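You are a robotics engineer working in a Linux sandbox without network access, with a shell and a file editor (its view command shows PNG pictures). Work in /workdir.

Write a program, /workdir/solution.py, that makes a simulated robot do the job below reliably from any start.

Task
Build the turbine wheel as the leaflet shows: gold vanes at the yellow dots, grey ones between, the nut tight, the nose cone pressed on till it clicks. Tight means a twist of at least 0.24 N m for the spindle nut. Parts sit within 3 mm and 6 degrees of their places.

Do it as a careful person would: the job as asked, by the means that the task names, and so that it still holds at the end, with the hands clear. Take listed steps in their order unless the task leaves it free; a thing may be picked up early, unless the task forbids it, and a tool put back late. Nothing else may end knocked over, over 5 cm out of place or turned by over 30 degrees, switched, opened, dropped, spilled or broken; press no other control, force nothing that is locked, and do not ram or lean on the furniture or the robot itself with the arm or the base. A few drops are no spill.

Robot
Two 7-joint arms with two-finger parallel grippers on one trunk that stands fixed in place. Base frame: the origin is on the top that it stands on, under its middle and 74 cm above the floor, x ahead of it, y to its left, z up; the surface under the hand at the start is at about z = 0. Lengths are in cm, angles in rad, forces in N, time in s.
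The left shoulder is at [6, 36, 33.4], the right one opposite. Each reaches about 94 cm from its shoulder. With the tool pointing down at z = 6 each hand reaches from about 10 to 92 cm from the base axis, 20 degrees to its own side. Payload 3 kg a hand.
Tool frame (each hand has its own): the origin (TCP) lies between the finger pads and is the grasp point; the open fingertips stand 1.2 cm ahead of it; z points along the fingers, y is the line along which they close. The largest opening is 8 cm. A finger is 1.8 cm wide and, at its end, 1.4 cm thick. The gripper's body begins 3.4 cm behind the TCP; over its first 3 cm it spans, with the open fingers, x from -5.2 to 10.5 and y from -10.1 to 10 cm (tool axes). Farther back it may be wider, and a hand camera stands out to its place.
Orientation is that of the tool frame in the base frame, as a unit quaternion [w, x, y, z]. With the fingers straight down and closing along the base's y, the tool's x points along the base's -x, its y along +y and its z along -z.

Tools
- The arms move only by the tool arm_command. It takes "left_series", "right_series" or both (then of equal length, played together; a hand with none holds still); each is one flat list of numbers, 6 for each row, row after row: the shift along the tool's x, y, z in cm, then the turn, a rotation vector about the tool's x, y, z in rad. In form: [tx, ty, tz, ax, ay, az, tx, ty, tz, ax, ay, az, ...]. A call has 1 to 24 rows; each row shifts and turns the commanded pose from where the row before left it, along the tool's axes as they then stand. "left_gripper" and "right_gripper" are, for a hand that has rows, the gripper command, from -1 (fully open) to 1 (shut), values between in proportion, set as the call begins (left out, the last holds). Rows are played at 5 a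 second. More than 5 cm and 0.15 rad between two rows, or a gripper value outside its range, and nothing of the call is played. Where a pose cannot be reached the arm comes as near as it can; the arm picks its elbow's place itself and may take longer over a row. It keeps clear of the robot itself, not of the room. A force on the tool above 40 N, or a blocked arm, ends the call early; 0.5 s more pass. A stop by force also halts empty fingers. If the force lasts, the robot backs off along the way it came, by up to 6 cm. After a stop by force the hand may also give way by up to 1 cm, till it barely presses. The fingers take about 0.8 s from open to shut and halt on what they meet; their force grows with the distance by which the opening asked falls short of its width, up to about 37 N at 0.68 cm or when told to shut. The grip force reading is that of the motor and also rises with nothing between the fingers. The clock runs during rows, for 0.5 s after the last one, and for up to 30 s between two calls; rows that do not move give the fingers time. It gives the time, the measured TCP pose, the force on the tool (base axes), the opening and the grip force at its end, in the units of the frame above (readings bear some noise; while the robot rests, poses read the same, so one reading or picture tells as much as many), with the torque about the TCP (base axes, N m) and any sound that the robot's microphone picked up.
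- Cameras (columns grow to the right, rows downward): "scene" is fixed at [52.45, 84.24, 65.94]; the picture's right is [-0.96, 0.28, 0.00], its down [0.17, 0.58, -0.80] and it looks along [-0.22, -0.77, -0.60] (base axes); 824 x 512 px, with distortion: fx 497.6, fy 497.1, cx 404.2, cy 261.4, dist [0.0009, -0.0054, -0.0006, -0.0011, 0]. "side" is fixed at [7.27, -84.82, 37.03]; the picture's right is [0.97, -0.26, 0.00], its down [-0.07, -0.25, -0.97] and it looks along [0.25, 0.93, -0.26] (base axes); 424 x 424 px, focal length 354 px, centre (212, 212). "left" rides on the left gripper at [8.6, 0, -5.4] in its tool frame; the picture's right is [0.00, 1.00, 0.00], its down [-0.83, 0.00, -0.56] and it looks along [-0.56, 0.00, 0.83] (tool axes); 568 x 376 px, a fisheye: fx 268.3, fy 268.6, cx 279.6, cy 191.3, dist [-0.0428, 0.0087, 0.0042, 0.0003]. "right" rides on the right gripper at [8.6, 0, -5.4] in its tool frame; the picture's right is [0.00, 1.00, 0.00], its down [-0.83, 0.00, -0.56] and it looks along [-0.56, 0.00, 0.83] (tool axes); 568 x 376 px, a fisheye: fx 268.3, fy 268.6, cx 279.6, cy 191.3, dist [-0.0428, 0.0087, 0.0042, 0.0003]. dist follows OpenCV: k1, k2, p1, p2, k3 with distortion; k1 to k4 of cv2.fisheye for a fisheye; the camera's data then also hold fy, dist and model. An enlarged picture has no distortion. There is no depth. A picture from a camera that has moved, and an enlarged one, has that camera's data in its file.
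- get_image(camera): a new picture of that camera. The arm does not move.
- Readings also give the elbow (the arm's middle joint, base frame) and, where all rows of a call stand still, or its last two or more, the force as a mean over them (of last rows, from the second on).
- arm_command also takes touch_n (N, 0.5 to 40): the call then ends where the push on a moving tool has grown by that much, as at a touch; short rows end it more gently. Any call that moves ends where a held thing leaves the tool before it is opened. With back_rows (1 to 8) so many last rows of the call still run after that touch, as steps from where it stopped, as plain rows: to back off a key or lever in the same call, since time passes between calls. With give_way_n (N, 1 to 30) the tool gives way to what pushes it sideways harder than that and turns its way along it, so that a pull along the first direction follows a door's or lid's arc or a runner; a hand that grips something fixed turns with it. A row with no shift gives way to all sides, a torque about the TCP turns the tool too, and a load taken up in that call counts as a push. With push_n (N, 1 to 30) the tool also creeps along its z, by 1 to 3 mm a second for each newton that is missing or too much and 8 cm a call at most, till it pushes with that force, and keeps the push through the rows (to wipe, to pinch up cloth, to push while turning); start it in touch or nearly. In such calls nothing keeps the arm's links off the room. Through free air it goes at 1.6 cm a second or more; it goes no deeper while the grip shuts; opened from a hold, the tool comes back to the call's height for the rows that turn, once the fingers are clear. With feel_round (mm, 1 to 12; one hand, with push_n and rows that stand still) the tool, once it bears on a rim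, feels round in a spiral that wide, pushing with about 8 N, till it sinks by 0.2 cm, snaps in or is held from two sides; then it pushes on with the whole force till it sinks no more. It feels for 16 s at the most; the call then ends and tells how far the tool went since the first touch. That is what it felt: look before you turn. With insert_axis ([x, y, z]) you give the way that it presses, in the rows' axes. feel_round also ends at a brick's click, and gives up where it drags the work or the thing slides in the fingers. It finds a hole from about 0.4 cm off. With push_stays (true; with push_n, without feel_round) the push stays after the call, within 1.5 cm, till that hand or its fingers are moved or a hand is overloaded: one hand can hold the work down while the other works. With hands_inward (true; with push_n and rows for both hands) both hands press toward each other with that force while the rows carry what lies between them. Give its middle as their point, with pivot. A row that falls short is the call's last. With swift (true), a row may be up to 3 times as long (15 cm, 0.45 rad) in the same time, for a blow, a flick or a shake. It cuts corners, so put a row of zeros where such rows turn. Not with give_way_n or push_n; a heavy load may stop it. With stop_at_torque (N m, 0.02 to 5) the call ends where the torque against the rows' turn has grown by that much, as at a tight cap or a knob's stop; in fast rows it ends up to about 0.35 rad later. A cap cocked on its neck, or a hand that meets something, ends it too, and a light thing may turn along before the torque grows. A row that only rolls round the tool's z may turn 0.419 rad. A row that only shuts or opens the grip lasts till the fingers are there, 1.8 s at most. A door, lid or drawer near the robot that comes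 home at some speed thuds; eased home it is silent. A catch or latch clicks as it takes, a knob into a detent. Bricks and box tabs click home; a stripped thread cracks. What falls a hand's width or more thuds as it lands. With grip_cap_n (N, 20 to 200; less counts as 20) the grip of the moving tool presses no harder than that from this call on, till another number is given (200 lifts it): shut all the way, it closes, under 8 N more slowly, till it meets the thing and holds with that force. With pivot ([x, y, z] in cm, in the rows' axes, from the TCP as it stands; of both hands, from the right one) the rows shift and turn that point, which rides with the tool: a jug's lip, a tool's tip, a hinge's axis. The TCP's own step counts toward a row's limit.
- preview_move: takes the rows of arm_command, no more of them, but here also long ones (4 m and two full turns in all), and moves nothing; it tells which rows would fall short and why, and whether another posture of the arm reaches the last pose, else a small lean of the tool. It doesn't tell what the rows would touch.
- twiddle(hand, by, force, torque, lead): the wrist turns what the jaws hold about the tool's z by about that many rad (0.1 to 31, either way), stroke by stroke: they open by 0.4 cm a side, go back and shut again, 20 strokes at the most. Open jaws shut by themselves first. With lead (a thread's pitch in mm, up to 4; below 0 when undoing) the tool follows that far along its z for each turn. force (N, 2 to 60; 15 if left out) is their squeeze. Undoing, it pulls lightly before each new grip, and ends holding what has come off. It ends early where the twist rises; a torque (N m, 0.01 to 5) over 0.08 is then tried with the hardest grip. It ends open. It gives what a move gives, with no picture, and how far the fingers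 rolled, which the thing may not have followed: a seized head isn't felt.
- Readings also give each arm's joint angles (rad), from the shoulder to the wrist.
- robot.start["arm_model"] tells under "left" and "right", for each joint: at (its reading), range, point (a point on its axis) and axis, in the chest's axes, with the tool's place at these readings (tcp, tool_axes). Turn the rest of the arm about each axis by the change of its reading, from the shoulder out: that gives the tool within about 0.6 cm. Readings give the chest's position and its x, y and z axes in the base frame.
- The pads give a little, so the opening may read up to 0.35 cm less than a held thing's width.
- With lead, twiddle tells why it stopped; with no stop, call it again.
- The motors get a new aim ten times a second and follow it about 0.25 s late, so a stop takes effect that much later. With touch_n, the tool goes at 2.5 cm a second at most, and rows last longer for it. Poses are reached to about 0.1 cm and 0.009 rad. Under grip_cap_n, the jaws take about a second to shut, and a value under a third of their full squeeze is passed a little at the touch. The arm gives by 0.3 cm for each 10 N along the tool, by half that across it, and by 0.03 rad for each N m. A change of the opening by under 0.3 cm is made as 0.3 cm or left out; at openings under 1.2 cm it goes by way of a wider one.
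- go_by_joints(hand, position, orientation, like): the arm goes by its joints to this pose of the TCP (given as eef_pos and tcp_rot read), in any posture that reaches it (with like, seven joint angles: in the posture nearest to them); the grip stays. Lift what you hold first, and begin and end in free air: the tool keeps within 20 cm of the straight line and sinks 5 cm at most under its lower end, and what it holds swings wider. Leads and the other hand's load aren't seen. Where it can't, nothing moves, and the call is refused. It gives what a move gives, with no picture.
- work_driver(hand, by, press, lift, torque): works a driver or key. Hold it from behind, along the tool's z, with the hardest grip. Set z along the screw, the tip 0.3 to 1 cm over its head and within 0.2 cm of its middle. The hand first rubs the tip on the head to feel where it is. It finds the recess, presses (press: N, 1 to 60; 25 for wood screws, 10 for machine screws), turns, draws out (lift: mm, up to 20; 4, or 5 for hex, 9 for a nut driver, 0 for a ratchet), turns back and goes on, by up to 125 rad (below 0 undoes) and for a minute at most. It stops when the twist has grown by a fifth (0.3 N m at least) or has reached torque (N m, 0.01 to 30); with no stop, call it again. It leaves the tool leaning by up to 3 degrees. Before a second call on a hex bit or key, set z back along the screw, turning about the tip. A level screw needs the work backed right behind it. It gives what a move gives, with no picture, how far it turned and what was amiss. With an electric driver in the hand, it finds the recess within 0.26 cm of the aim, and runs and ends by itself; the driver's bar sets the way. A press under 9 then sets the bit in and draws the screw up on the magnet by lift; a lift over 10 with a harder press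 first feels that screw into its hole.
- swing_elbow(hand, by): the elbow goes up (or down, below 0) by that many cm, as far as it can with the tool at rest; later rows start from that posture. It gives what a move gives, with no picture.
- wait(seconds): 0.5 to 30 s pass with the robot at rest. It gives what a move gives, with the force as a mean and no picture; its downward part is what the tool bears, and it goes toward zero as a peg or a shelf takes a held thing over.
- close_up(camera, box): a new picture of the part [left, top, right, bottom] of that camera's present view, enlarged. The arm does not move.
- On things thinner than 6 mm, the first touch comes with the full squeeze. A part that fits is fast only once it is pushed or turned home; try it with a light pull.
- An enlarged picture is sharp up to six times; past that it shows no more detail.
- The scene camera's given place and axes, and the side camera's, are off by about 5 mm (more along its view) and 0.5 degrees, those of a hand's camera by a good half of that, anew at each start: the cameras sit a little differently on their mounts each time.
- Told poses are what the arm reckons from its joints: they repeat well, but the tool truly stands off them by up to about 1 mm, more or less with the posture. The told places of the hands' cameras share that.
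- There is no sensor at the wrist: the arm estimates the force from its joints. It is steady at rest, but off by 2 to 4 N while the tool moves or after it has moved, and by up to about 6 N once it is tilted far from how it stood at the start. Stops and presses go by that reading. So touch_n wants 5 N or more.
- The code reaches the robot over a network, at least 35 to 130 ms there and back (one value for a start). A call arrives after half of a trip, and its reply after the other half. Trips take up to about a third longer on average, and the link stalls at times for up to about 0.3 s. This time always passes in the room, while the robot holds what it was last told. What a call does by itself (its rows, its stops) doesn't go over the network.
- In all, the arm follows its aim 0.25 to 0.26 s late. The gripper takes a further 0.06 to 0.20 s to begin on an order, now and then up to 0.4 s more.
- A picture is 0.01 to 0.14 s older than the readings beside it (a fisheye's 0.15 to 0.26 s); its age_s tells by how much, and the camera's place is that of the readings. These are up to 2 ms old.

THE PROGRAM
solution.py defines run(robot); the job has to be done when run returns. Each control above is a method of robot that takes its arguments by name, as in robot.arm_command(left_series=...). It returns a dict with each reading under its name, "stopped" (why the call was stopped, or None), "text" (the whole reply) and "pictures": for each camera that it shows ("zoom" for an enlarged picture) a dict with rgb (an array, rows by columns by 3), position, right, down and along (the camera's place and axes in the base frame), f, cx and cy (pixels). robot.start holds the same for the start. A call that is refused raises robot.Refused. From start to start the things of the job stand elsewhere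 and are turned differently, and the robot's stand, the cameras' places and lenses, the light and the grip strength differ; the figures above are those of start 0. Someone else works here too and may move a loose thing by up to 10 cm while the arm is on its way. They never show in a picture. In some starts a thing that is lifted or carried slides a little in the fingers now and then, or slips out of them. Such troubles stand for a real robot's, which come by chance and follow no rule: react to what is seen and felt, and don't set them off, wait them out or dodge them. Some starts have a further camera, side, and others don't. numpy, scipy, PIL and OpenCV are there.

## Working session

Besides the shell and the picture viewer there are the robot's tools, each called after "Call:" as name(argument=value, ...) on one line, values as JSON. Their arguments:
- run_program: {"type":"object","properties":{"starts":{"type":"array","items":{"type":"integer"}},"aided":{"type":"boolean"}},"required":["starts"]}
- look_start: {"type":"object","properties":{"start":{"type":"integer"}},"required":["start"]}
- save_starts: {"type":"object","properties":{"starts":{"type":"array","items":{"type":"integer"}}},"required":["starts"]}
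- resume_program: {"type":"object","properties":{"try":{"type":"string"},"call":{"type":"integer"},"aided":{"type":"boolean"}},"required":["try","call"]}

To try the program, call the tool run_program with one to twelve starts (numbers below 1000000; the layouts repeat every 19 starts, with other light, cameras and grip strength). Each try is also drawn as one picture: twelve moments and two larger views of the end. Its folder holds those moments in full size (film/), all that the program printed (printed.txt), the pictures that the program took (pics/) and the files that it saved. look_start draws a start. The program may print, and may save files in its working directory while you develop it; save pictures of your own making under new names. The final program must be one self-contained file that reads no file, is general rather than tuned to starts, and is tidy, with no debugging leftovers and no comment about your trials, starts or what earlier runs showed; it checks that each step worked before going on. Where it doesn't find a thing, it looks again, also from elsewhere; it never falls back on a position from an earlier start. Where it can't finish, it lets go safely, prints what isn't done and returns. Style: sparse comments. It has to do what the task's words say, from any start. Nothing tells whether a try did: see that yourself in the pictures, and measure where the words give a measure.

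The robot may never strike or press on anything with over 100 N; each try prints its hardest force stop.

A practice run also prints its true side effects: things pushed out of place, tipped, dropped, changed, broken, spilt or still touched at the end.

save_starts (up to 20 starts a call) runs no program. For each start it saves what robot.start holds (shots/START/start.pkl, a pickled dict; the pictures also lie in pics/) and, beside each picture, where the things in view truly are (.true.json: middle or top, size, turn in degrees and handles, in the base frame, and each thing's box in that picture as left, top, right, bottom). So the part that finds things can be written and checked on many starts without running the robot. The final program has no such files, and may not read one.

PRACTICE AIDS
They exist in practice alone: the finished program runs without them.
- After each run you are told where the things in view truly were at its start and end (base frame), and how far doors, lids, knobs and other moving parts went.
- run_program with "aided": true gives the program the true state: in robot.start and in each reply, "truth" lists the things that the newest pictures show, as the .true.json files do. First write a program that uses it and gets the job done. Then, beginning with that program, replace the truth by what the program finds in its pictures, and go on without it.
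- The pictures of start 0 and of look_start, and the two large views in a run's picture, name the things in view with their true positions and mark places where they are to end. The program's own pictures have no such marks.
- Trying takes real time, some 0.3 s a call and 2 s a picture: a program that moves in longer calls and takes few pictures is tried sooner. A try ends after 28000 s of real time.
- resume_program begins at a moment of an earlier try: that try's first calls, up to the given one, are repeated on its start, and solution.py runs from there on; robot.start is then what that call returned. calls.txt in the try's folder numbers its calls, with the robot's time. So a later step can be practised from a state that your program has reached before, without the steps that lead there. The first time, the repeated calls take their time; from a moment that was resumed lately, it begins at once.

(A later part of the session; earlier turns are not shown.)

```bash
cd /workdir; cat src/h_job.py
```

```text
Pick = namedtuple('Pick', 'reach thing place grip path')
Put = namedtuple('Put', 'reach seat place path')
Builder = namedtuple('Builder', 'effort hand grip')
TAKE_GAP, LEAVE_GAP, TOUCH, SURE = 1.3, 0.75, 8, 0.62
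# How far a held part may have slid: the jaws leave it only one plane to move in.
HELD = np.array([0.15, 0.1, 0.1, 0.02, 0.04, 0.05])
SLID = np.array([0.3, 0.1, 0.6, 0.02, 0.04, 0.05])
SAGGED = np.array([0.3, 0.1, 0.6, 0.02, 0.12, 0.05])
PLACED = np.array([0.1, 0.1, 0.06, 0.003, 0.003, 0.01])
MOUNTED = np.array([0.1, 0.1, 0.06, 0.01, 0.01, 0.06])
SEATED = np.array([0.15, 0.1, 0.5, 0.05, 0.05, 0.05])
SLIDES = nudges((0, 0.3, 0.1), (2, 0.8, 0.1))
SAGS = nudges((0, 0.3, 0.1), (2, 0.6, 0.1), (4, 0.15, 0.05))
STRAYS = raised(nudges((0, 4.5, 0.18), (1, 4.5, 0.18)), 0.2)
HANGS = raised(nudges((0, 0.6, 0.3), (1, 0.6, 0.3), (2, 2.8, 0.2), (3, 0.3, 0.15), (4, 0.3, 0.15)), 2.8)


def cost_of(pick):
    return pick.reach.cost + 0.5 * lean_of(pick.path[-1])


class Job(Bench):
    def __init__(self, robot):
        super().__init__(robot)
        self.robot = robot
        self.hosts, self.taken, self.to_check, self.target = {}, {}, [], None

    def seat_place(self, kind, seat):
        return self.hosts[kind.host].place @ kind.seats[seat]

    def seated(self, kind, seat):
        return Thing(kind, self.seat_place(kind, seat) @ (DROOP if kind.shape is VANE else np.eye(4)))

    def free_seats(self, kind):
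        return [seat for seat in range(len(kind.seats)) if (kind, seat) not in self.taken]

    def unfinished(self):
        return [kind for kind in ORDER if self.free_seats(kind)]

    def finished_wheel(self):
        things = [self.hosts[STAND]] + [self.seated(kind, seat) for kind in ORDER for seat in range(len(kind.seats))]
        return np.vstack([self.room.leaflet] + [level(t.skin, 0) for t in things])

    def off_axis(self, point):
        return norm((point - self.hosts[STAND].middle)[..., :2])

    def holder(self):
        return next((hand for hand in self.hands if hand.load), None)

    def ways_down(self, hand, kind, place, hold, scenery):
        """The best straight way between a hover and a hold on a part that stands at this place."""
        tool, thing = place @ hold.tool, Thing(kind, place)
        boxes = hand_boxes(hold.width + TAKE_GAP, Thing(kind, inv(hold.tool)))
        for out in [(0, 0, 8), (0, 0, 13)] if thing.aloft else [(0, 0, 8), -9 * tool[:3, 2], (0, 0, 13)]:
            shifts = np.linspace(out, np.zeros(3), 9)
            path = [pose(shift) @ tool for shift in shifts]
            reach = hand.reach(path, boxes[:-1], scenery, boxes)
            if reach and comes_free(thing, shifts, scenery):
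                return reach, path
        return None, None

    def picks(self, thing, grips, hands, scenery=None):
        scenery = self.room.scenery(without=thing) if scenery is None else scenery
        for hold, hand, spin in product(grips, hands, thing.kind.spins if thing.upright else [np.eye(4)]):
            place = thing.place @ spin
            reach, path = self.ways_down(hand, thing.kind, place, hold, scenery)
            if reach:
                yield Pick(reach, thing, place, hold, path)

    def way_in(self, kind, place, held):
        """The tool's straight way from its hover to where it lets a part go at this place."""
        tool = place @ inv(held)
        z, above = tool[2, 3], tool[2, 3] - place[2, 3]
        if kind.shape is VANE:
            start, end = z + 4.2 + 5 * lean_of(tool), z + 0.03
        else:
            start, end = SPINDLE_TIP + 2.6 + above, max(LET_GO.get(kind, 0) + above, LOWEST_ON_SPINDLE)
        return [at_height(tool, height) for height in np.linspace(start, end, 7)]

    def puts(self, hand, kind, hold):
        load, scenery = Thing(kind, inv(hold.tool)), self.room.scenery()
        boxes = hand_boxes(hold.width + LEAVE_GAP, load)
        for seat, spin in product(self.free_seats(kind), kind.spins):
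            place = self.seat_place(kind, seat) @ spin
            path = self.way_in(kind, place, load.place)
            reach = hand.reach(path, boxes[:-1], scenery, boxes)
            if reach:
                yield Put(reach, seat, place, path)

    def builders(self, kind):
        """The hands and grips with which a part of this kind can be brought to a free seat, the best first."""
        efforts = [Builder(min((put.reach.cost for put in self.puts(hand, kind, hold)), default=np.inf)
                           + 3 * lean_of(hold.tool), hand, hold) for hand, hold in product(self.hands, kind.grips)]
        return sorted((b for b in efforts if b.effort < np.inf), key=lambda b: b.effort)

    def best_shift(self, things):
        """The best pick that serves to move one of these parts, or to turn it toward the right way up."""
        picks = []
        for rank, thing in product((0, 1), things):
            best = min(map(cost_of, picks), default=np.inf)
            for grips in thing.spare_grips()[rank:rank + 1] if best > (1.5, 2.5)[rank] else ():
                picks += self.picks(thing, grips, self.hands)
        return min(picks, key=cost_of, default=None)

    def plan(self, kind):
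        """The next pick. It builds a part in, unless it is much safer to move the part first."""
        things, builders = [t for t in self.room.loose if t.kind is kind], self.builders(kind)
        if not builders:
            raise Setback(f'the seat of the {kind.name} is out of reach')
        options = [(b.effort - builders[0].effort + pick.reach.cost, pick) for b, t in product(builders, things)
                   if t.upright for pick in self.picks(t, [b.grip], [b.hand])]
        ways = {t: len({pick.reach.hand for _, pick in options if pick.thing is t}) for t in things}
        cost, pick = min(options, key=lambda o: o[0] + 0.3 * ways[o[1].thing], default=(np.inf, None))
        shift = self.best_shift([t for t in things if not ways[t]] or things) if cost > 3 else None
        if shift and cost_of(shift) + 2 < cost:
            return shift
        if not pick:
            self.to_check += [t.middle for t in things]
            self.room.loose = [t for t in self.room.loose if t.upright or t.aloft or t not in things]
            raise Setback(f'the {kind.name} is out of reach')
        return pick

    def lost(self, kind, near, what):
        """The setback of a part that has to be looked for anew, and may have fallen over."""
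        self.upset.add(kind)
        self.to_check.append(near)
        return Setback(f'the {kind.name} {what}')

    def check_load(self, hand):
        if hand.load and hand.opening < hand.grip.width - 0.7:
            kind, hand.load = hand.load.kind, None
            if self.off_axis(hand.tool[:3, 3]) > 18:
                self.target = None
            raise self.lost(kind, hand.tool[:2, 3], 'slipped out of the fingers')

    def take(self, pick):
        hand, thing, kind = pick.reach.hand, pick.thing, pick.thing.kind
        hand.jaws(pick.grip.width + TAKE_GAP)
        hand.go(pick.reach)
        view = hand.look(thing.middle, kind.radius + 2)
        place = recognise(view, Thing(kind, pick.place), self.room.built, kind in self.upset)
        others = [t for t in self.room.built + self.room.loose if t is not thing]
        if place is None or view.share(kind.colour, Thing(kind, place), others) < 0.25:
            self.room.loose.remove(thing)
            raise self.lost(kind, thing.middle, 'is not where it was')
        thing.place = place
        path = np.array([place @ inv(pick.place) @ T for T in pick.path])
        gap = self.room.hand_gap(path, hand_boxes(hand.opening), self.room.scenery(without=thing))
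        if gap < FINE - 0.15 or norm(offset(pick.place, place)[3:]) > 0.4:
            raise Setback(f'the {kind.name} needs another grip')
        hand.steer(path[0])
        reply = hand.steer(path[4], step=2)
        if not reply['stopped']:
            reply = hand.steer(path[-1], step=0.4, touch_n=TOUCH)
        if not reply['stopped']:
            hand.jaws(0)
            if abs(hand.opening - pick.grip.width + 0.1) < 0.25:
                held = inv(hand.tool) @ place
                held[1, 3] = inv(pick.grip.tool)[1, 3]
                hand.load, hand.grip = Thing(kind, held), pick.grip
                self.room.loose.remove(thing)
            else:
                hand.jaws(pick.grip.width + TAKE_GAP)
        hand.slide(path[0], step=1.5)
        if not hand.load:
            raise self.lost(kind, thing.middle, 'was missed by the fingers')
        self.check_load(hand)

    def spare_spots(self, kind, scenery):
        """Places on bare mat, the roomy ones that both arms reach with ease first."""
        bare = cv2.distanceTransform(np.uint8(self.mat > 0), cv2.DIST_L2, 3)
        spots = self.cells[::4, ::4][bare[::4, ::4] > kind.radius + 2]
        free = cdist(spots, scenery[:, :3]).min(1) - kind.radius
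        reach = cdist(spots[:, :2], [hand.arm.shoulder[:2] for hand in self.hands])
        lacks = [32 - reach.min(1), 0.3 * (reach.max(1) - 65), 24 - norm(spots), 7 - free, 22 - self.off_axis(spots)]
        awkward = np.maximum(lacks, 0).sum(0)
        usable = (free > 2.5) & (self.off_axis(spots) > 12 + kind.radius)
        return spots[usable][np.argsort(awkward[usable])]

    def way_aside(self, hand):
        """Where the held part can be stood so that it is easy to take up again, and the way there."""
        kind, scenery = hand.load.kind, self.room.scenery()
        hold, later = Grip(inv(hand.load.place), hand.grip.width), np.vstack([scenery, self.finished_wheel()])
        rest = kind.grounded(hand.grip.lay)
        rest = raised(rest, max(0.05, lowest_tcp(lean_of(rest @ hold.tool)) - (rest @ hold.tool)[2, 3]))
        grips = {b.hand: [b.grip] for b in self.builders(kind)[::-1]}

        def next_cost(thing, taker):
            holds = grips.get(taker, []) if thing.upright else thing.spare_grips()[0]
            return min((pick.reach.cost for pick in self.picks(thing, holds, [taker], later)), default=8)

        best = (np.inf, None, None, None)
        for i, spot in enumerate(self.spare_spots(kind, scenery)[:100]):
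            for yaw in ROUND:
                place = flat(*spot, yaw) @ rest
                reach, path = self.ways_down(hand, kind, place, hold, scenery)
                if reach and reach.cost < best[0]:
                    thing = Thing(kind, flat(*spot, yaw_of(place)) if tilt_of(place) < 0.5 else place)
                    costs = [next_cost(thing, taker) for taker in self.hands]
                    best = min(best, (reach.cost + min(costs) + 0.2 * max(costs), thing, reach, path), key=lambda o: o[0])
            if best[0] < 2.5 + 0.1 * i:
                break
        if best[0] == np.inf:
            raise Setback(f'there is no room to put the {kind.name} down')
        return best[1:]

    def set_aside(self, hand):
        thing, reach, path = self.way_aside(hand)
        self.target = None
        hand.go(reach)
        self.check_load(hand)
        hand.slide(path[4], step=2)
        hand.slide(path[-1], step=0.3, touch_n=TOUCH)
        self.check_load(hand)
        if norm(hand.tool[:3, 3] - path[-1][:3, 3]) > 1:
            hand.slide(path[0], step=1.5)
            self.mat[norm(self.cells - thing.place[:3, 3]) < 3] = -1
            raise Setback(f'something is in the way of the {thing.kind.name}')
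        hand.load = None
        hand.jaws(hand.grip.width + TAKE_GAP)
        self.room.loose.append(thing)
        self.to_check.append(thing.middle)
        hand.slide(path[0], step=1.5)

    def see_load(self, hand, view):
        """Measures how the part sits in the fingers now."""
        load = hand.load
        guess = view.tool @ load.place
        firm = view.fit(load.kind.shape, guess, HELD, reaches=(10, 6, 4, 3))
        slid = view.locate(load.kind.shape, guess, *((SAGS, SAGGED) if load.kind.shape is VANE else (SLIDES, SLID)))
        fit = slid if slid.score > firm.score + 0.06 else firm
        if fit.score < 0.5:
            raise Setback(f'the {load.kind.name} is not to be made out in the fingers')
        load.place = inv(view.tool) @ fit.place

    def see_host(self, kind, view):
        host = self.hosts[kind.host]
        screens = [t for t in self.room.built if t is not host]
        if view.hand.load:
            screens.append(Thing(kind, view.tool @ view.hand.load.place))
        fit = view.fit(host.kind.shape, host.place, PLACED if host.kind is STAND else MOUNTED, screens)
        return fit.place if fit.score > 0.25 else host.place

    def look_over(self, hand, kind):
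        """One picture of both the fingers and the wheel."""
        eye, host = (hand.tool @ hand.mount)[:3, 3], self.hosts[kind.host].place
        P = np.vstack([apply(hand.tool @ hand.load.place, kind.shape.skin) if hand.load else hand.tool[:3, 3],
                       apply(host, level(polygon(5.5, 12), 1))]) - eye
        P /= norm(P)[:, None]
        middle = (P.min(0) + P.max(0)) / 2
        return hand.look(eye + middle, norm(middle) * np.tan(np.arccos((P @ middle).min() / norm(middle)) + 0.04))

    def line_up(self, hand, put):
        """Corrects the hover till the part is seen right over its seat. Gives the way in."""
        kind = hand.load.kind
        spin = inv(self.hosts[kind.host].place) @ put.place
        for _ in range(4):
            view = self.look_over(hand, kind)
            self.check_load(hand)
            self.see_load(hand, view)
            path = np.array(self.way_in(kind, self.see_host(kind, view) @ spin, hand.load.place))
            if self.room.hand_gap(path, hand_boxes(hand.opening + LEAVE_GAP), self.room.scenery()) < 0:
                break
            error = offset(view.tool, path[0])
            hand.steer(path[0], step=1)
            if norm(error[:3]) < 0.3 and norm(error[3:]) < 0.05:
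                return path
        raise Setback(f'the {kind.name} does not line up')

    def choose_put(self, hand):
        """Seats that the other hand cannot reach go first. The nut needs room for the wrist to roll both ways."""
        kind = hand.load.kind
        puts = list(self.puts(hand, kind, hand.grip))
        if not puts:
            raise Setback(f'no seat is in reach with this hold on the {kind.name}')
        rival = {put.seat for put in self.puts(hand.other, kind, hand.grip)} if len(kind.seats) > 1 else ()
        return min(puts, key=lambda p: p.reach.cost + (p.seat in rival) + (kind is NUT) * abs(p.reach.posture[6] + 0.8))

    def fit_in(self, hand):
        kind, put = hand.load.kind, self.choose_put(hand)
        self.target = kind, put.seat
        hand.go(put.reach)
        self.check_load(hand)
        path, hand.heard = self.line_up(hand, put), ''
        for _ in range(2):
            reply = hand.steer(path[-1], step=0.25, touch_n=TOUCH)
            self.check_load(hand)
            if not reply['stopped'] or hand.tool[2, 3] - path[-1, 2, 3] < 0.45:
                break
        else:
            hand.slide(path[0], step=1)
            raise Setback(f'the {kind.name} caught on the way in')
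        centred = path[-1] @ hand.load.place @ kind.grips[0].tool
        hand.load = None
        hand.jaws(hand.grip.width + LEAVE_GAP)
        if kind.shape is VANE:
            self.leave_vane(hand, put.place)
        tight = kind is not NUT or self.screw_nut(hand, centred)
        hand.slide(at_height(hand.aim, path[0, 2, 3]), step=1.5)
        clicked = kind is not CONE or self.press_cone(hand, centred)
        hand.jaws(8)
        self.inspect(self.look_over(hand, kind), tight and clicked)

    def leave_vane(self, hand, place):
        """Draws the open fingers off the vane's tip where there is room: on their way up they might drag it along."""
        out = pose(1.3 * place[:3, 0]) @ hand.aim
        way = np.array([raised(out, dz) for dz in np.linspace(0, 6, 4)])
        if self.room.hand_gap(way, hand_boxes(hand.opening), self.room.scenery()) > FINE and hand.can_slide(out):
            hand.slide(out, step=0.5)

    def screw_nut(self, hand, centred):
        """Runs the nut down, lightly at first. True once it is felt to be tight."""
        hand.slide(at_height(centred, LET_GO[NUT] + 1.35), step=0.3, touch_n=TOUCH)
        for squeeze in (15, 15, 40, 40, 40, 40):
            reply = hand.call('twiddle', hand=hand.name, by=31, force=squeeze, torque=TIGHT + 0.04, lead=PITCH_MM)
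            hand.aim, reached = hand.tool, 'rose to the torque' in (reply['stopped'] or '')
            if squeeze > 15 and (self.nut_twist(hand, at_height(centred, NUT.seats[0][2, 3] + 1.45)) >= TIGHT or reached):
                return True
        return False

    def nut_twist(self, hand, centred):
        """The twist that the nut bears in slow strokes with the full grip."""
        loose, twists = hand.grip.width + LEAVE_GAP, []
        hand.jaws(loose)
        hand.slide(centred, step=0.3)
        for _ in range(3):
            hand.slide(centred @ flat(0, 0, 0, -0.15))
            hand.jaws(0)
            on_nut = hand.opening > hand.grip.width - 0.7
            hand.slide(centred @ flat(0, 0, 0, 0.15), turn=0.04)
            twist = hand.twist
            hand.jaws(loose)
            twists.append((twist - hand.twist) * on_nut)
        return np.median(twists)

    def press_cone(self, hand, centred):
        """Presses on the cone's tip with the shut fingers, harder step by step, till it clicks."""
        tip = at_height(centred, CONE.seats[0][2, 3] + CONE.high[2] + 1.4)
        hand.slide(raised(tip, 2.5))
        hand.jaws(0)
        for push in (28, 32, 35):
            if 'snap' in hand.heard:
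                break
            hand.slide(tip, step=0.2, touch_n=TOUCH)
            start, unloaded = hand.aim, hand.force[2]
            for depth in np.arange(0.15, 2.3, 0.15):
                reply = hand.slide(raised(start, -depth), step=0.1)
                if reply['stopped'] or 'snap' in hand.heard or hand.force[2] - unloaded > push:
                    break
            hand.slide(raised(tip, 2.5), step=1)
        return 'snap' in hand.heard

    def seat_view(self, kind, seat, side):
        """A close, slanting view of a seat and of the table below it."""
        thing = self.seated(kind, seat)
        yaws = yaw_of(thing.place) + side * np.linspace(0.3, 0.9 if kind.shape is VANE else 2.5, 6)
        return self.view_of(thing.middle - [0, 0, 2 * (kind.shape is VANE)], 25, 11, (-0.3, 0, 0.4), yaws)

    def evidence(self, view, kind, fit):
        """From 0 to 1, by edges and colour. Bare metal mirrors the mat, so half its own colour is enough."""
        return 0.8 * fit.score + 0.4 * min(view.share(kind.colour, Thing(kind, fit.place), self.room.built), 0.5)

    def seen_home(self, view, kind, seat):
        wanted = self.see_host(kind, view) @ inv(self.hosts[kind.host].place) @ self.seated(kind, seat).place
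        fit = view.locate(kind.shape, wanted, nudges((2, 0.2, 0.1)), SEATED, self.room.built)
        error = offset(wanted, fit.place)
        return self.evidence(view, kind, fit) > SURE and norm(error[:3]) < 0.27 and norm(error[3:5]) < 0.09

    def seen_astray(self, views, kind, seat):
        """The part, if these views agree that it hangs above its seat or lies below it."""
        home, screens, best = self.seated(kind, seat).place, self.room.built, (SURE, [])
        guesses = [(home, HANGS)]
        if kind.shape is VANE:
            below = apply(home, (1.5, 0, 0))[:2]
            lies = [flat(*below, 0, yaw) @ rest for yaw in np.arange(24) * PI / 12 for rest in kind.rests]
            guesses += [(lie, inv(lie) @ STRAYS @ lie) for lie in lies]
        for view, (guess, moves) in product(views, guesses):
            place = view.locate(kind.shape, guess, moves, ASKEW, screens).place
            fits = [v.fit(kind.shape, place, SEATED, screens) for v in views]
            shown = max(v.clear(apply(place, kind.shape.skin), screens).mean() for v in views)
            merit = min(self.evidence(v, kind, fit) for v, fit in zip(views, fits)) - 0.4 * max(0.7 - shown, 0)
            best = max(best, (merit, [Thing(kind, fits[-1].place)]), key=lambda o: o[0])
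        return best[1]

    def inspect(self, view, fast):
        """Looks for the part that was on its way to the target seat. fast: it needs no more turning or pressing."""
        (kind, seat), self.target, views = self.target, None, []
        for side in (0, 1, -1):
            view = self.seat_view(kind, seat, side) if side else view
            if view and (fast or kind is NUT) and self.seen_home(view, kind, seat):
                self.hosts[kind] = self.seated(kind, seat)
                self.room.built.append(self.hosts[kind])
                if not fast:
                    raise GiveUp('the nut does not come tight')
                self.taken[kind, seat] = self.hosts[kind]
                return
            views += [view] if view and side else []
        self.room.loose += self.seen_astray(views, kind, seat)
        raise self.lost(kind, self.seated(kind, seat).middle, 'is not in its seat')

    def make_room(self):
        """Takes up a part that is astray on the wheel, or that the wheel would put out of reach. False if there is none."""
        wheel = self.finished_wheel()
        near = [t for t in self.room.loose if t.kind not in (SLEEVE, DISC) and self.off_axis(t.middle) < 24 and not t.aloft]
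        cramped = [t for t in near if not (t.upright and any(self.picks(t, t.kind.grips, self.hands, wheel)))]
        for thing in [t for t in self.room.loose if t.aloft] + cramped:
            shift = self.best_shift([thing])
            if shift:
                self.take(shift)
                return True
        return False

    def fetch(self, kind):
        if not any(t.kind is kind for t in self.room.loose):
            self.upset.add(kind)
            self.search([kind], self.spots())
        if not any(t.kind is kind for t in self.room.loose):
            self.target = kind, self.random.choice(self.free_seats(kind))
            raise Setback(f'a {kind.name} is nowhere to be seen')
        self.take(self.plan(kind))

    def next_step(self, fumbles):
        """Disposes of the held part, or looks into what is in doubt, or takes the next part up."""
        hand = self.holder()
        if hand:
            self.check_load(hand)
            buildable = any(hand.grip is hold for hold in hand.load.kind.grips)
            (self.fit_in if buildable and fumbles < 2 else self.set_aside)(hand)
        elif self.target:
            self.inspect(None, self.target[0] not in (NUT, CONE))
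        elif self.to_check:
            self.look_again(self.to_check.pop())
        elif not self.make_room():
            self.fetch(self.unfinished()[0])

    def build(self):
        self.survey()
        self.hosts[STAND] = self.room.built[0]
        self.hosts[DISC] = self.seated(DISC, 0)
        setbacks, fumbles = Counter(), 0
        for _ in range(300):
            if not self.unfinished():
                return
            try:
                self.next_step(fumbles)
                fumbles = 0
            except (Setback, self.robot.Refused) as setback:
                setbacks[len(self.taken)] += 1
                if setbacks[len(self.taken)] > 15:
                    raise GiveUp(setback)
                print(f'Trying again: {setback}.')
                fumbles += 1
                for hand in self.hands:
                    hand.note_failure()
        raise GiveUp('no headway')

    def let_go(self, hand):
        """Stands what a hand still holds on the mat, or else on whatever is right below it."""
        for _ in range(3):
            with suppress(Setback, self.robot.Refused):
                if hand.load:
                    self.set_aside(hand)
        if hand.load:
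            start, hand.load = hand.aim, None
            hand.slide(at_height(start, 1.5), touch_n=TOUCH)
            hand.jaws(hand.grip.width + LEAVE_GAP)
            hand.slide(start)

    def withdraw(self):
        for hand in self.hands:
            self.let_go(hand)
        for hand, park in product(self.hands, PARKS):
            with suppress(Setback, self.robot.Refused):
                if hand.park is None:
                    hand.go_park(park)


def run(robot):
    job = Job(robot)
    try:
        job.build()
        print('The turbine wheel is built.')
    except (GiveUp, Setback, robot.Refused) as reason:
        print(f'Not finished: {reason}. Not done:', ', '.join(kind.name for kind in job.unfinished()))
    job.withdraw()
```

```bash
cd /workdir; cat src/d_space.py src/f_hand.py
```

```text
def finger_boxes(opening):
    """Boxes (x0, y0, z0, x1, y1, z1) round the fingers, in the tool frame."""
    one = np.array([[-0.95, 0, -0.6, 0.95, 1.45, 1.2], [-1, 0.4, -1.3, 1, 2, -0.1], [-1.1, 0.9, -3.4, 1.1, 2.7, -1]])
    one[:, [1, 4]] += opening / 2
    return np.vstack([one, one[:, [0, 4, 2, 3, 1, 5]] * [1, -1, 1, 1, -1, 1]])


HAND_BOXES = np.array([[-1.7, -10.4, -5, 1.7, 10.4, -3.4], [-3, -10.4, -11, 3, 10.4, -5],
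                       [-5.3, -1.8, -8.3, -2.5, 1.8, -4.6], [6.9, -1.4, -8.6, 10.8, 1.4, -4.6],
                       [2.5, -0.9, -10, 7, 0.9, -6.5], [-4.5, -9.2, -17, 4.5, 4.5, -11]])
CORNERS = np.array(list(product((0, 3), (1, 4), (2, 5))))


def hand_boxes(opening, load=None):
    """Boxes round the whole hand, and round what it holds (a Thing placed in the tool frame)."""
    boxes = [finger_boxes(opening), HAND_BOXES]
    if load:
        boxes.append(np.r_[load.skin.min(0), load.skin.max(0)])
    return np.vstack(boxes)


def box_gap(T, boxes, balls, far=3.0):
    """Least gap, up to far, between the boxes at any of the tool poses T and the balls."""
    T = T.reshape(-1, 4, 4)
    balls = balls[cdist(balls[:, :3], T[:, :3, 3]).min(1) < 24 + balls[:, 3]]
    local = (balls[:, :3] - T[:, None, :3, 3]) @ T[:, :3, :3]
    pad = balls[:, 3:] + far
    near = ((local > boxes[:, :3].min(0) - pad) & (local < boxes[:, 3:].max(0) + pad)).all(-1)
    p = local[near][:, None]
    d = np.maximum(boxes[:, :3] - p, p - boxes[:, 3:])
    gaps = (norm(np.maximum(d, 0)) + np.minimum(d.max(-1), 0)).min(1) - balls[np.nonzero(near)[1], 3]
    return gaps.min(initial=far)


def ball_gap(sets, balls):
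    """Least gap between each set of balls and the other balls."""
    own = sets.reshape(-1, 4)
    gaps = (cdist(own[:, :3], balls[:, :3]) - balls[:, 3]).min(1, initial=99) - own[:, 3]
    return gaps.reshape(sets.shape[:-1]).min(-1)


def comes_free(thing, shifts, balls):
    """Whether a thing clears the balls at all these shifts, or at least gets no nearer to them than it is now."""
    skin = level(thing.skin, 0)
    balls = balls[norm(balls[:, :3] - thing.middle - shifts.mean(0)) < thing.kind.radius + 9]
    return ball_gap(skin + level(shifts, 0)[:, None], balls).min() > min(ball_gap(skin, balls), 0.7) - 0.2


def in_the_way(a, b, balls):
    s = np.clip((balls[:, :3] - a) @ (b - a) / norm(b - a) ** 2, 0, 1)
    return (norm(a + np.outer(s, b - a) - balls[:, :3]) < balls[:, 3]).any()


class Room:
    """What is known to stand where. The balls round the robot's body include the gap that it keeps from itself."""
    LEAFLET = (42, 16, 26)
    MAST = ([[0, 0, 2.5, 5]] + [[x, 0, 9.5, 3.2] for x in np.arange(-10, 5.1, 2.5)]
            + [[2.7 - 0.22 * z, 0, z, 2.5] for z in np.arange(13, 90, 3)])
    COLUMN = [[-8, 0, 2, 11], [0, 0, 0, 10.5], [0, 0, 6.5, 10.5], [0, 0, 14, 8], [0, 0, 20, 8], [0, 0, 27, 8],
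              [0, 0, 33.4, 8]]

    def __init__(self, shoulders):
        self.body = np.vstack([self.MAST] + [np.add(self.COLUMN, [x, y, 0, 0]) for x, y, _ in shoulders])
        self.built, self.loose = [], []
        self.leaflet = np.zeros((0, 4))
        self.floor, self.wall = self.LEAFLET[2], 64.0

    def set_leaflet(self, foot):
        """foot: the middle of its lower edge, x pointing the way it leans."""
        width, lean, height = self.LEAFLET
        sheet = [[0.8 + s * lean, y, s * height] for s in np.linspace(0, 1, 16) for y in np.linspace(-width / 2, width / 2, 22)]
        self.leaflet = level(apply(foot, sheet), 1.5)
        self.floor, self.wall = 0.0, foot[0, 3] + lean + 2

    def scenery(self, without=None):
        return np.vstack([self.leaflet] + [level(t.skin, 0) for t in self.built + self.loose if t is not without])

    def hand_gap(self, T, boxes, scenery):
        """The hand's gap from the table, the wall and the things on the table."""
        T = T.reshape(-1, 4, 4)
        corners = boxes[:, CORNERS].reshape(-1, 3) @ T[:, :3, :3].transpose(0, 2, 1) + T[:, None, :3, 3]
        scenery = scenery[scenery[:, 2] + scenery[:, 3] > corners[..., 2].min() - 3]
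        return min(corners[..., 2].min() - self.floor + 0.15, self.wall - corners[..., 0].max(), box_gap(T, boxes, scenery))

    def link_gap(self, arm, q):
        """For each posture, the gap that the links keep beyond what they need."""
        balls = arm.balls(q)
        links = balls[..., 4:13, :]
        wheel = [[*t.middle[:2], 11, 2.6] if t.kind is STAND else [*t.middle, t.kind.radius] for t in self.built]
        tall = np.vstack([self.leaflet[::3], *wheel])
        own = norm(balls[..., :4, None, :3] - balls[..., None, 9:, :3]) - balls[..., :4, None, 3] - balls[..., None, 9:, 3]
        return np.min([ball_gap(links, self.body), ball_gap(links, tall) - 2.5, own.min((-1, -2)) - 1,
                       (links[..., 2] - links[..., 3]).min(-1) - self.floor - 3,
                       self.wall - (links[..., 0] + links[..., 3]).max(-1)], 0)


class Setback(Exception):
    """A step did not work; it can be tried again."""


Reach = namedtuple('Reach', 'cost hand posture park goal')
ROLLS = np.arange(-3.6, 2.06, 0.025)
PARKS = [np.array([turn - out, -0.4, -turn, 2.25, -0.35 * np.sin(turn), 1.0, -0.8])
         for out in (1.25, 1.7) for turn in (0.0, 0.5, -0.5, 1.0, -1.0, 1.5)]
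WIDE, FINE, ROOMY = 1.5, 0.25, 4.0


class Hand:
    """One arm with its gripper and camera."""

    def __init__(self, name, robot):
        self.name, self.robot = name, robot
        self.arm = Arm(name, robot.start)
        self.room = self.other = self.load = self.grip = self.mat_tint = None
        self.mount = MOUNT
        self.park, self.last, self.failed, self.heard = None, None, [], ''
        self.random = np.random.default_rng(0)
        self.read(robot.start)
        self.aim, self.settled = self.tool, True

    def read(self, reply):
        w, x, y, z = reply[self.name + '_tcp_rot']
        self.tool = pose(reply[self.name + '_eef_pos'], Rotation.from_quat([x, y, z, w]).as_rotvec())
        self.q = np.array(reply[self.name + '_joint angles'])
        self.opening = reply[self.name + '_opening']
        self.force, self.twist = np.array(reply[self.name + '_force']), reply[self.name + '_ft_torque'][2]

    def call(self, control, **arguments):
        reply = getattr(self.robot, control)(**arguments)
        self.read(reply)
        self.settled = control == 'wait'
        self.heard += str(reply.get('heard') or '')
        return reply

    def rows(self, goal, step, turn=0.13):
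        shift, rotation = goal[:3, 3] - self.aim[:3, 3], turn_of(inv(self.aim) @ goal)
        n = int(np.clip(np.ceil(max(norm(shift) / step, norm(rotation) / turn) - 1e-6), 1, 24))
        rows = [np.r_[(self.aim @ pose(turn=rotation * i / n))[:3, :3].T @ shift, rotation] / n for i in range(n)]
        return {self.name + '_series': np.ravel(rows).tolist()}

    def can_slide(self, goal):
        return 'every row is in reach' in self.robot.preview_move(**self.rows(goal, 2))['text']

    def slide(self, goal, step=3.0, turn=0.13, **options):
        """A straight move. Rows count from the commanded pose, which is kept in aim."""
        start = self.aim
        reply = self.call('arm_command', **self.rows(goal, step, turn), **options)
        self.aim = goal
        if "on the row's line" in (reply['stopped'] or ''):
            line = goal[:3, 3] - start[:3, 3]
            s = np.clip((self.tool[:3, 3] - start[:3, 3]) @ line / max(line @ line, 1e-9), 0, 1)
            self.aim = pose(start[:3, 3] + s * line, turn_of(start @ pose(turn=s * turn_of(inv(start) @ goal))))
        elif reply['stopped']:
            self.aim = self.tool
        return reply

    def steer(self, goal, **options):
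        if not self.can_slide(goal):
            raise Setback(f'the {self.name} arm cannot go on from this posture')
        return self.slide(goal, **options)

    def jaws(self, width):
        """Opens to this width; 0 grips with the full force."""
        reply = self.call('arm_command', **{self.name + '_series': [0] * 6, self.name + '_gripper': 1 - min(width, 8) / 4})
        if reply['stopped']:
            self.aim = self.tool
        return reply

    def look(self, point, radius):
        """An enlarged picture of the ball of this radius round a point."""
        if not self.settled:
            self.call('wait', seconds=0.5)
        x, y, z = apply(inv(self.tool @ self.mount), point)
        centre = FISHEYE_CENTRE + FISHEYE_F * np.arctan2(np.hypot(x, y), z) * np.array([x, y]) / max(np.hypot(x, y), 1e-6)
        half = np.clip(FISHEYE_F * np.arctan2(radius, norm([x, y, z])), 48, 140)
        centre = np.clip(centre, half, np.array([568, 376]) - half)
        box = np.r_[centre - half, centre + half].round().astype(int).tolist()
        return View(self.robot.close_up(camera=self.name, box=box)['pictures']['zoom'], self)

    def other_balls(self, park):
        return self.other.arm.balls(park) + [0, 0, 0, 2]

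    def reach(self, path, boxes, scenery, hover_boxes=None):
        """The best posture at the first pose of a straight path, and a place for the other arm; or None."""
        path, room = np.array(path), self.room
        high = self.arm.postures(path[0], ROLLS)
        low = self.arm.postures(path[-1], ROLLS) if len(path) > 1 else high
        body_gap = box_gap(path, boxes, room.body, ROOMY)
        if not len(high) or not len(low) or body_gap < 0 or room.hand_gap(path, boxes, scenery) < FINE:
            return None
        if room.hand_gap(path[0], boxes if hover_boxes is None else hover_boxes, scenery) < WIDE:
            return None
        jump = cdist(high, low, 'chebyshev')
        pairs = np.stack([high, low[jump.argmin(1)]], 1)
        cost = self.arm.strain(pairs).mean(1) + 0.5 * jump.min(1) + 0.05 * np.abs(high - self.q).sum(1)
        usable = (jump.min(1) < 0.8) & (self.arm.slack(pairs).min(1) > 0.06)
        pairs, cost = pairs[usable], cost[usable] + 0.25 * (ROOMY - body_gap)
        link_gap = room.link_gap(self.arm, pairs).min(1) if len(pairs) else np.zeros(0)
        if not (link_gap > 0).any():
            return None
        cost = np.where(link_gap > 0, cost + 0.2 * np.maximum(ROOMY - link_gap, 0), np.inf)
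        failures = [(np.exp(-(offset(f.goal, path[-1])[:3] ** 2).sum() / 16 - norm(f.goal[:3, 2] - path[-1, :3, 2]) ** 2 / 0.05), f)
                    for f in self.failed]
        cost += sum(like * (0.4 + 1.5 * (np.abs(pairs[:, 0] - f.posture).max(1) < 0.3)) for like, f in failures)
        links, best = self.arm.balls(pairs)[:, :, :13], None
        for park in sorted(PARKS, key=lambda p: p is not self.other.park):
            others = self.other_balls(park)
            gap = np.minimum(ball_gap(links, others).min(1), box_gap(path, boxes, others, 8))
            total = np.where(gap > 0.5, cost, np.inf) + 0.2 * (park is not self.other.park) + 0.2 * np.maximum(8 - gap, 0)
            total += sum(0.15 * like for like, f in failures if f.park is park)
            if total.min() < (best.cost if best else np.inf):
                best = Reach(total.min(), self, pairs[total.argmin(), 0], park, path[-1])
            if best and best.cost <= cost.min() + 0.2:
                break
        return best

    def vantage(self, point, distance, pitches, yaws):
        """The best posture from which the camera has a free view of a point."""
        boxes, scenery, found = hand_boxes(8, self.load), self.room.scenery(), []
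        for pitch, yaw in product(pitches, yaws):
            T = downward(yaw, pitch)
            eye = point - distance * apply(T, SIGHT)
            T[:3, 3] = eye - apply(T, MOUNT[:3, 3])
            if not in_the_way(eye, point, np.vstack([self.room.body - [0, 0, 0, 1.5], self.room.leaflet])):
                found.append(self.reach([T], boxes, scenery))
        return min(filter(None, found), key=lambda r: r.cost, default=None)

    def route(self, goal, barred):
        """Postures that lead to the goal by straight lines in joint space, clear of everything."""
        room, arm = self.room, self.arm
        boxes, scenery, others = hand_boxes(self.opening, self.load), room.scenery(), self.other_balls(self.other.q)
        nodes = [self.q, goal]

        @cache
        def gaps(i, j):
            a, b = nodes[i], nodes[j]
            q = np.linspace(a, b, 2 + int(np.abs(b - a) @ [25, 25, 25, 25, 15, 15, 5]))
            T = arm.tool(q)
            return np.array([room.link_gap(arm, q).min(), ball_gap(arm.balls(q)[:, :13], others).min(),
                             box_gap(T, boxes, np.vstack([room.body, others]), ROOMY), room.hand_gap(T, boxes, scenery) - WIDE])

        def clear(i, j, margin):
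            need = np.min([[margin, margin, margin, 0]] + [gaps(k, k) for k in (i, j) if k < 2], 0) - 0.1
            return (gaps(i, j) > need).all() and not any(np.allclose([nodes[i], nodes[j]], edge, atol=0.02) for edge in barred)

        for stage, margin in enumerate((3, 3, 3, 2, 1, 0, 0, 0, 0, 0)):
            weights = cdist(nodes, nodes, 'chebyshev') + 0.3 * cdist(nodes, nodes, 'cityblock') + 0.3
            while (before := shortest_path(weights, indices=0, return_predecessors=True)[1])[1] >= 0:
                chain = [1]
                while chain[0]:
                    chain.insert(0, before[chain[0]])
                blocked = next((edge for edge in zip(chain, chain[1:]) if not clear(*edge, margin)), None)
                if not blocked:
                    return [nodes[i] for i in chain[1:]]
                weights[blocked] = np.inf
            for s, height in product((0, 0.5, 1), (room.floor + 21, room.floor + 31)):
                q = self.q + s * (goal - self.q) + self.random.normal(0, 0.1 * stage, 7)
                T = pose([*self.random.normal(0, 2 * stage, 2), 0]) @ arm.tool(q)
                T[2, 3] = max(T[2, 3], height)
                options = arm.postures(T, ROLLS)
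                options = options[arm.slack(options) > 0.1]
                if len(options):
                    nodes.append(options[norm(options - q).argmin()])
        raise Setback(f'no free way for the {self.name} arm')

    def hop(self, q):
        """Goes along a straight line in joint space: by halves if it is long or refused, the last bit by a slide."""
        tcp = self.arm.tool(np.linspace(self.q, q, 9))[:, :3, 3]
        if norm(tcp - np.linspace(tcp[0], tcp[-1], 9)).max() > 14 or tcp[:, 2].min() < tcp[[0, -1], 2].min() - 3.5:
            self.hop((self.q + q) / 2)
        T = self.arm.tool(q)
        x, y, z, w = Rotation.from_matrix(T[:3, :3]).as_quat()
        try:
            reply = self.call('go_by_joints', hand=self.name, position=T[:3, 3].tolist(),
                              orientation=[w, x, y, z], like=q.tolist())
            self.aim = self.tool if reply['stopped'] else T
        except self.robot.Refused:
            if norm(offset(self.tool, T) * np.repeat([1, 16], 3)) > 10:
                self.hop((self.q + q) / 2)
                return self.hop(q)
            if not self.can_slide(T):
                raise
            reply = self.slide(T)
        if reply['stopped']:
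            raise Setback(reply['stopped'])

    def travel(self, goal):
        self.park, barred = None, []
        for _ in range(3):
            for q in self.route(goal, barred):
                try:
                    self.hop(q)
                except self.robot.Refused:
                    barred.append([self.q, q])
                    break
            else:
                return
        raise Setback(f'the robot finds no way for the {self.name} arm')

    def go_park(self, park):
        if park is not self.park:
            self.travel(park)
            self.park = park

    def go(self, reach):
        self.last, self.other.last = reach, None
        self.other.go_park(reach.park)
        self.travel(reach.posture)

    def note_failure(self):
        """Makes the last way taken, and ways like it, less attractive."""
        self.failed += [self.last] if self.last else []
        self.last = None
```

```bash
cd /workdir; cat dev/load.py dev/resume.py dev/drop2.py dev/rep.py dev/ed.py; cat dev/trace.py
```

```text
import glob,pickle,re,sys,time,json
for f in sorted(glob.glob('/workdir/src/*.py')): exec(compile(open(f).read(),f,'exec'))
np.set_printoptions(precision=3,suppress=True,linewidth=190)
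class FakeHand:
    def __init__(s,name): s.name=name; s.mount=MOUNT; s.mat_tint=None; s.load=None
def mkview(d,hand):
    hand.tool=hand.aim=d['tool']; hand.opening=d['opening']; R=d['tool'][:3,:3]@MOUNT[:3,:3]
    return View(dict(rgb=d['rgb'],f=d['f'],cx=d['centre'][0],cy=d['centre'][1],right=R[:,0],down=R[:,1],along=R[:,2]),hand)
def views_of(run):
    hands={n:FakeHand(n) for n in('left','right')}
    D=pickle.load(open(f'/workdir/runs/{run}/views.pkl','rb'))
    return [mkview(d,hands[d['hand']]) for d in D],hands,D
def montage(ims,cols,size,out='/tmp/m.png'):
    ims=[cv2.resize(i,(size,size),interpolation=cv2.INTER_AREA if size<i.shape[0] else cv2.INTER_CUBIC) for i in ims]
    ims+= [ims[0]*0]*(-len(ims)%cols)
    cv2.imwrite(out,np.vstack([np.hstack(ims[i:i+cols]) for i in range(0,len(ims),cols)])[...,::-1])
def draw(v,thing,im=None,screens=(),col=(255,0,0),sc=1):
    im=np.ascontiguousarray(v.rgb.copy()) if im is None else im
    P,_=v.exposed(thing.kind.shape,thing.place,screens)
    for u in v.project(apply(thing.place,P)):
        u=(u+0.5)*sc-0.5
        cv2.circle(im,(int(u[0]*16),int(u[1]*16)),14,col,-1,cv2.LINE_AA,4)
    return im
L=pickle.load(open('/workdir/dev/layouts.pkl','rb'))
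def truth(s):
    return json.load(open(f'/workdir/shots/{s%19}/pics/000_scene.true.json'))['things']
def vof(d):
    h=FakeHand(d['hand']); h.mount=d['mount']; h.mat_tint=d['tint']; return mkview(dict(d,rgb=cv2.imdecode(d['jpg'],1)),h)
KIND={k.name:k for k in (STAND,)+ORDER}
def show(run,idx,cols=4,size=380,which=-1):
    D=pickle.load(open(f'/workdir/runs/{run}/views.pkl','rb')); ims=[]
    for i in idx:
        v=vof(D[i]); im=np.ascontiguousarray(v.rgb.copy())
        for f in D[i]['fits'] if which is None else D[i]['fits'][which:][:1]: draw(v,Thing(KIND[f[1]],f[3]),im)
        cv2.putText(im,str(i),(5,25),0,0.8,(255,255,0),2); ims.append(im)
    montage(ims,cols,size)
def state(run,t):
    import io,zlib
    class Rob:
        class Refused(Exception): pass
    S=pickle.load(open(f'/workdir/runs/{run}/states.pkl','rb')); k=min(S,key=lambda x:abs(x-t))
    C=[Rob(),STAND,*ORDER,*PARKS]+[g for k in ORDER for g in k.grips]
    class U(pickle.Unpickler):
        def persistent_load(s,i): return globals()[i] if isinstance(i,str) else C[i]
    return U(io.BytesIO(zlib.decompress(S[k]))).load()
# resume.py run time [extra.py] -> writes solution.py that goes on from that saved state; prints the call number
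import sys,pickle,base64,subprocess
import os; CHECK=os.environ.get('CHECK','[]')
run,t=sys.argv[1],float(sys.argv[2])
S=pickle.load(open(f'/workdir/runs/{run}/states.pkl','rb')); k=min(S,key=lambda x:abs(x-t))
calls=[l.split() for l in open(f'/workdir/runs/{run}/calls.txt') if l.split()[0].isdigit()]
n=[c for c in calls if float(c[1])<=k+0.11 and c[3] not in('preview_move','close_up')][-1]
open('/tmp/res.py','w').write(f'''
import base64
_STATE=base64.b64decode({base64.b64encode(S[k])!r})
_J=Job
def Job(robot):
    global Job
    Job=_J
    job=_undump(_STATE,robot)
    for h in job.hands: h.read(robot.start); h.settled=False
    _J.survey=lambda s: None; job.to_check+=[np.array(p) for p in {CHECK}]
    return job
''')
subprocess.run(['/workdir/dev/mk.sh','dev/trace.py','/tmp/res.py']+sys.argv[3:]); print(k,n)

# practice only: lets parts fall on their way
_RNG=np.random.default_rng(int(time.time()*1000)%100000); _ND=[0]
_tk=Job.take
def _drop(job,pick):
    _tk(job,pick); hand=pick.reach.hand; kind=hand.load.kind
    if _ND[0]<10 and _RNG.random()<(0.25 if kind.shape is VANE else 0.5):
        _ND[0]+=1
        to=(job.hosts[STAND].middle-hand.aim[:3,3])[:2]; r=norm(to)
        goal=pose((*(to/r*_RNG.uniform(0,max(0,min(14,r-12)))+_RNG.normal(0,1,2)),_RNG.uniform(0,9)))@hand.aim@pose(turn=_RNG.normal(0,0.1,3))
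        way=np.array([pose(s*(goal[:3,3]-hand.aim[:3,3]))@hand.aim for s in (0.3,0.6)]+[goal])
        if job.room.hand_gap(way,hand_boxes(8,hand.load),job.room.scenery())>1.5 and hand.can_slide(goal): hand.slide(goal)
        hand.jaws(hand.grip.width+0.6); hand.call('wait',seconds=1); hand.jaws(0)
        log('## DROPPED',kind.name,hand.tool[:3,3].round())
        job.check_load(hand)
Job.take=_drop
# rep.py RUNPREFIX: short report of traced runs
import glob,re,sys
for d in sorted(glob.glob(f'/workdir/runs/{sys.argv[1]}_*')):
    L=open(d+'/trace.txt').read().splitlines(); t=0; ev=[]; tw=[]; mode=''; last=None; cpu=0
    for l in L:
        m=re.match(r'\s+t=(\d+)',l)
        if m: t=int(m[1])
        if l.startswith('=='):
            mode=l.split()[1]; cpu=l.split()[-1]
        if 'SETBACK' in l: ev.append(f'{t}:{l[11:70]}')
        elif 'DROPPED' in l or 'ASTRAY' in l: ev.append(f'{t}:{l}')
        elif 'REFUSED' in l: ev.append('R')
        elif 'STOP' in l and 'changed by as much' not in l and 'rose to' not in l: ev.append(f'{t}:{mode} STOP {l.split("STOP")[1][1:40]}')
        if 'HEARD' in l and 'thud' not in l: ev.append(f'{t}:{mode} HEARD{l.split("HEARD")[1][:25]} {re.search(r"F\[.*?\]",l)[0]}')
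        if mode=='screw_nut' and m:
            M=float(re.search(r' M([-\d.]+)',l)[1])
            if 'gripper' in l and "': 1.0" not in l and last is not None: tw.append(round(last-M,2))
            last=M
    print(d.split('/')[-1],f't={t} cpu={cpu} shifts={sum(l.startswith("== set_aside") for l in L)} refused={ev.count("R")} twists',tw[1:])
    for e in ev:
        if e!='R': print('    ',e)
def sub(f,a,b):
    s=open(f).read(); assert a in s,(f,a); open(f,'w').write(s.replace(a,b,1))


import pickle,time,traceback
np.set_printoptions(precision=3,suppress=True,linewidth=200,legacy="1.25")
LOG=open('trace.txt','w'); VIEWS=[]; DEPTH=[0]
def log(*a): print(*a,file=LOG,flush=True)
def _wrap(cls,name,after=None,before=None):
    f=getattr(cls,name)
    def g(self,*a,**k):
        if before: before(self,*a,**k)
        r=f(self,*a,**k)
        if after: after(self,r,*a,**k)
        return r
    setattr(cls,name,g)
NC=[0]
def _call(h,r,control,**a):
    extra={k:v for k,v in a.items() if 'series' not in k and k not in('like','orientation','position','hand')}
    log(f"  t={r['time']:.0f} {h.name[0]} {control[:7]} {extra} -> {h.tool[:3,3]} F{h.force} M{h.twist} o={h.opening} g={r[h.name+'_finger_force']}",'STOP '+r['stopped'] if r['stopped'] else '','HEARD '+str(r.get('heard')) if r.get('heard') else '')
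_wrap(Hand,'call',_call)
_hc=Hand.call; NOW=[0]; HOPS=[]
def _hc2(h,control,**a):
    q0=h.q.copy()
    try:
        r=_hc(h,control,**a); NOW[0]=r['time']
        if control=='go_by_joints': HOPS.append((h.name,q0,np.array(a['like']),h.other.q.copy(),h.q.copy(),h.opening))
        return r
    except h.robot.Refused as e:
        if control=='go_by_joints': HOPS.append((h.name,q0,np.array(a['like']),h.other.q.copy(),None,h.opening))
        log('  REFUSED',h.name,control,e,'q',h.q,'to',np.array(a.get('like',0)),np.array(a.get('position',0))); raise
Hand.call=_hc2
import io,zlib
def _consts(robot): return [robot,STAND,*ORDER,*PARKS]+[g for k in ORDER for g in k.grips]
def _dump(job):
    ids={id(c):i for i,c in enumerate(_consts(job.hands[0].robot))}; cl={Job:'Job',Hand:'Hand',Arm:'Arm',Room:'Room',Thing:'Thing',Grip:'Grip',Reach:'Reach'}
    class P(pickle.Pickler):
        def persistent_id(s,o): return cl.get(o) if isinstance(o,type) else ids.get(id(o))
    b=io.BytesIO(); P(b).dump(job); return zlib.compress(b.getvalue())
def _undump(data,robot):
    class U(pickle.Unpickler):
        def persistent_load(s,i): return globals()[i] if isinstance(i,str) else _consts(robot)[i]
    return U(io.BytesIO(zlib.decompress(data))).load()
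STATES={}
def _save(job,*a):
    job.hands[0].robot.wait(seconds=0.5) if 0 else None
    STATES[NOW[0]]=_dump(job); log('## state',NOW[0])
_wrap(Job,'make_room',None,_save)
def _look(h,v,point,radius):
    v.n=len(VIEWS); v.rec=dict(hand=h.name,jpg=cv2.imencode('.png',v.rgb)[1],f=v.f,centre=v.centre,tool=v.tool,aim=h.aim,opening=v.opening,mount=h.mount,tint=h.mat_tint,fits=[],
        load=h.load and (h.load.kind.name,h.load.place.copy()),built=[(t.kind.name,t.place.copy()) for t in h.room.built])
    VIEWS.append(v.rec); log(f' view {v.n} f={v.f:.0f} tool-aim',offset(h.aim,v.tool))
_wrap(Hand,'look',_look)
_NAMES={id(k.shape):k.name for k in (STAND,)+ORDER}
def _in(*a,**k): DEPTH[0]+=1
def _fit(what):
    def g(v,r,shape,guess,*a,**k):
        DEPTH[0]-=1
        if DEPTH[0]==0:
            v.rec['fits'].append((what,_NAMES[id(shape)],guess.copy(),r.place.copy(),r.score)); log(f'   {what} {_NAMES[id(shape)]} score {r.score:.2f} off',offset(guess,r.place))
    return g
_wrap(View,'fit',_fit('fit'),_in); _wrap(View,'locate',_fit('locate'),_in)
_detect=detect
def detect(view,kinds,upset=()):
    DEPTH[0]+=1; r=_detect(view,kinds,upset); DEPTH[0]-=1
    log('   detect',view.n,[(t.kind.name,*t.middle[:2].round(1).tolist())+(() if t.upright else ('FALLEN',)) for t in r]); return r
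def _cs(h,goal):
    t=h.robot.preview_move(**h.rows(goal,2))['text']
    if 'every row is in reach' not in t: log('  PREVIEW',h.name,'q',h.q,'goal',goal[:3,3],t[:400])
    return 'every row is in reach' in t
Hand.can_slide=_cs
_wrap(Hand,'go',None,lambda h,r: log(f'  go {h.name} cost {r.cost:.2f} q',r.posture,'park',[i for i,p in enumerate(PARKS) if p is r.park]))
for _n in ('take','fit_in','set_aside','make_room','calibrate','inspect','screw_nut','press_cone','fetch','withdraw','seat_view','leave_vane'):
    if hasattr(Job,_n): _wrap(Job,_n,None,lambda s,*a,_n=_n,**k: log('==',_n,[getattr(x,'name',None) or (x.thing.kind.name,x.reach.hand.name,x.thing.middle[:2],round(lean_of(x.path[-1]),2),round(x.grip.width,2)) for x in a if hasattr(x,'name') or hasattr(x,'thing')],'cpu',round(time.process_time())))
_wrap(Bench,'survey',lambda s,r: log('stand',s.room.built[0].place[:2,3],np.degrees(yaw_of(s.room.built[0].place)),[offset(MOUNT,h.mount) for h in s.hands]))
_si=Setback.__init__
def _sb(self,*a): log('!! SETBACK',*a); _si(self,*a)
Setback.__init__=_sb
_run=run
def run(robot):
    try: _run(robot)
    except Exception: print(traceback.format_exc()[-1500:]); log(traceback.format_exc())
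    finally: pickle.dump(VIEWS,open('views.pkl','wb')); pickle.dump(STATES,open('states.pkl','wb')); pickle.dump(HOPS,open('hops.pkl','wb'))
_sa=Job.seen_astray
def _sa2(job,*a):
    DEPTH[0]+=1; r=_sa(job,*a); DEPTH[0]-=1; log('## ASTRAY',[(t.middle,round(tilt_of(t.place),2),round(yaw_of(t.place),2)) for t in r]); return r
Job.seen_astray=_sa2
```

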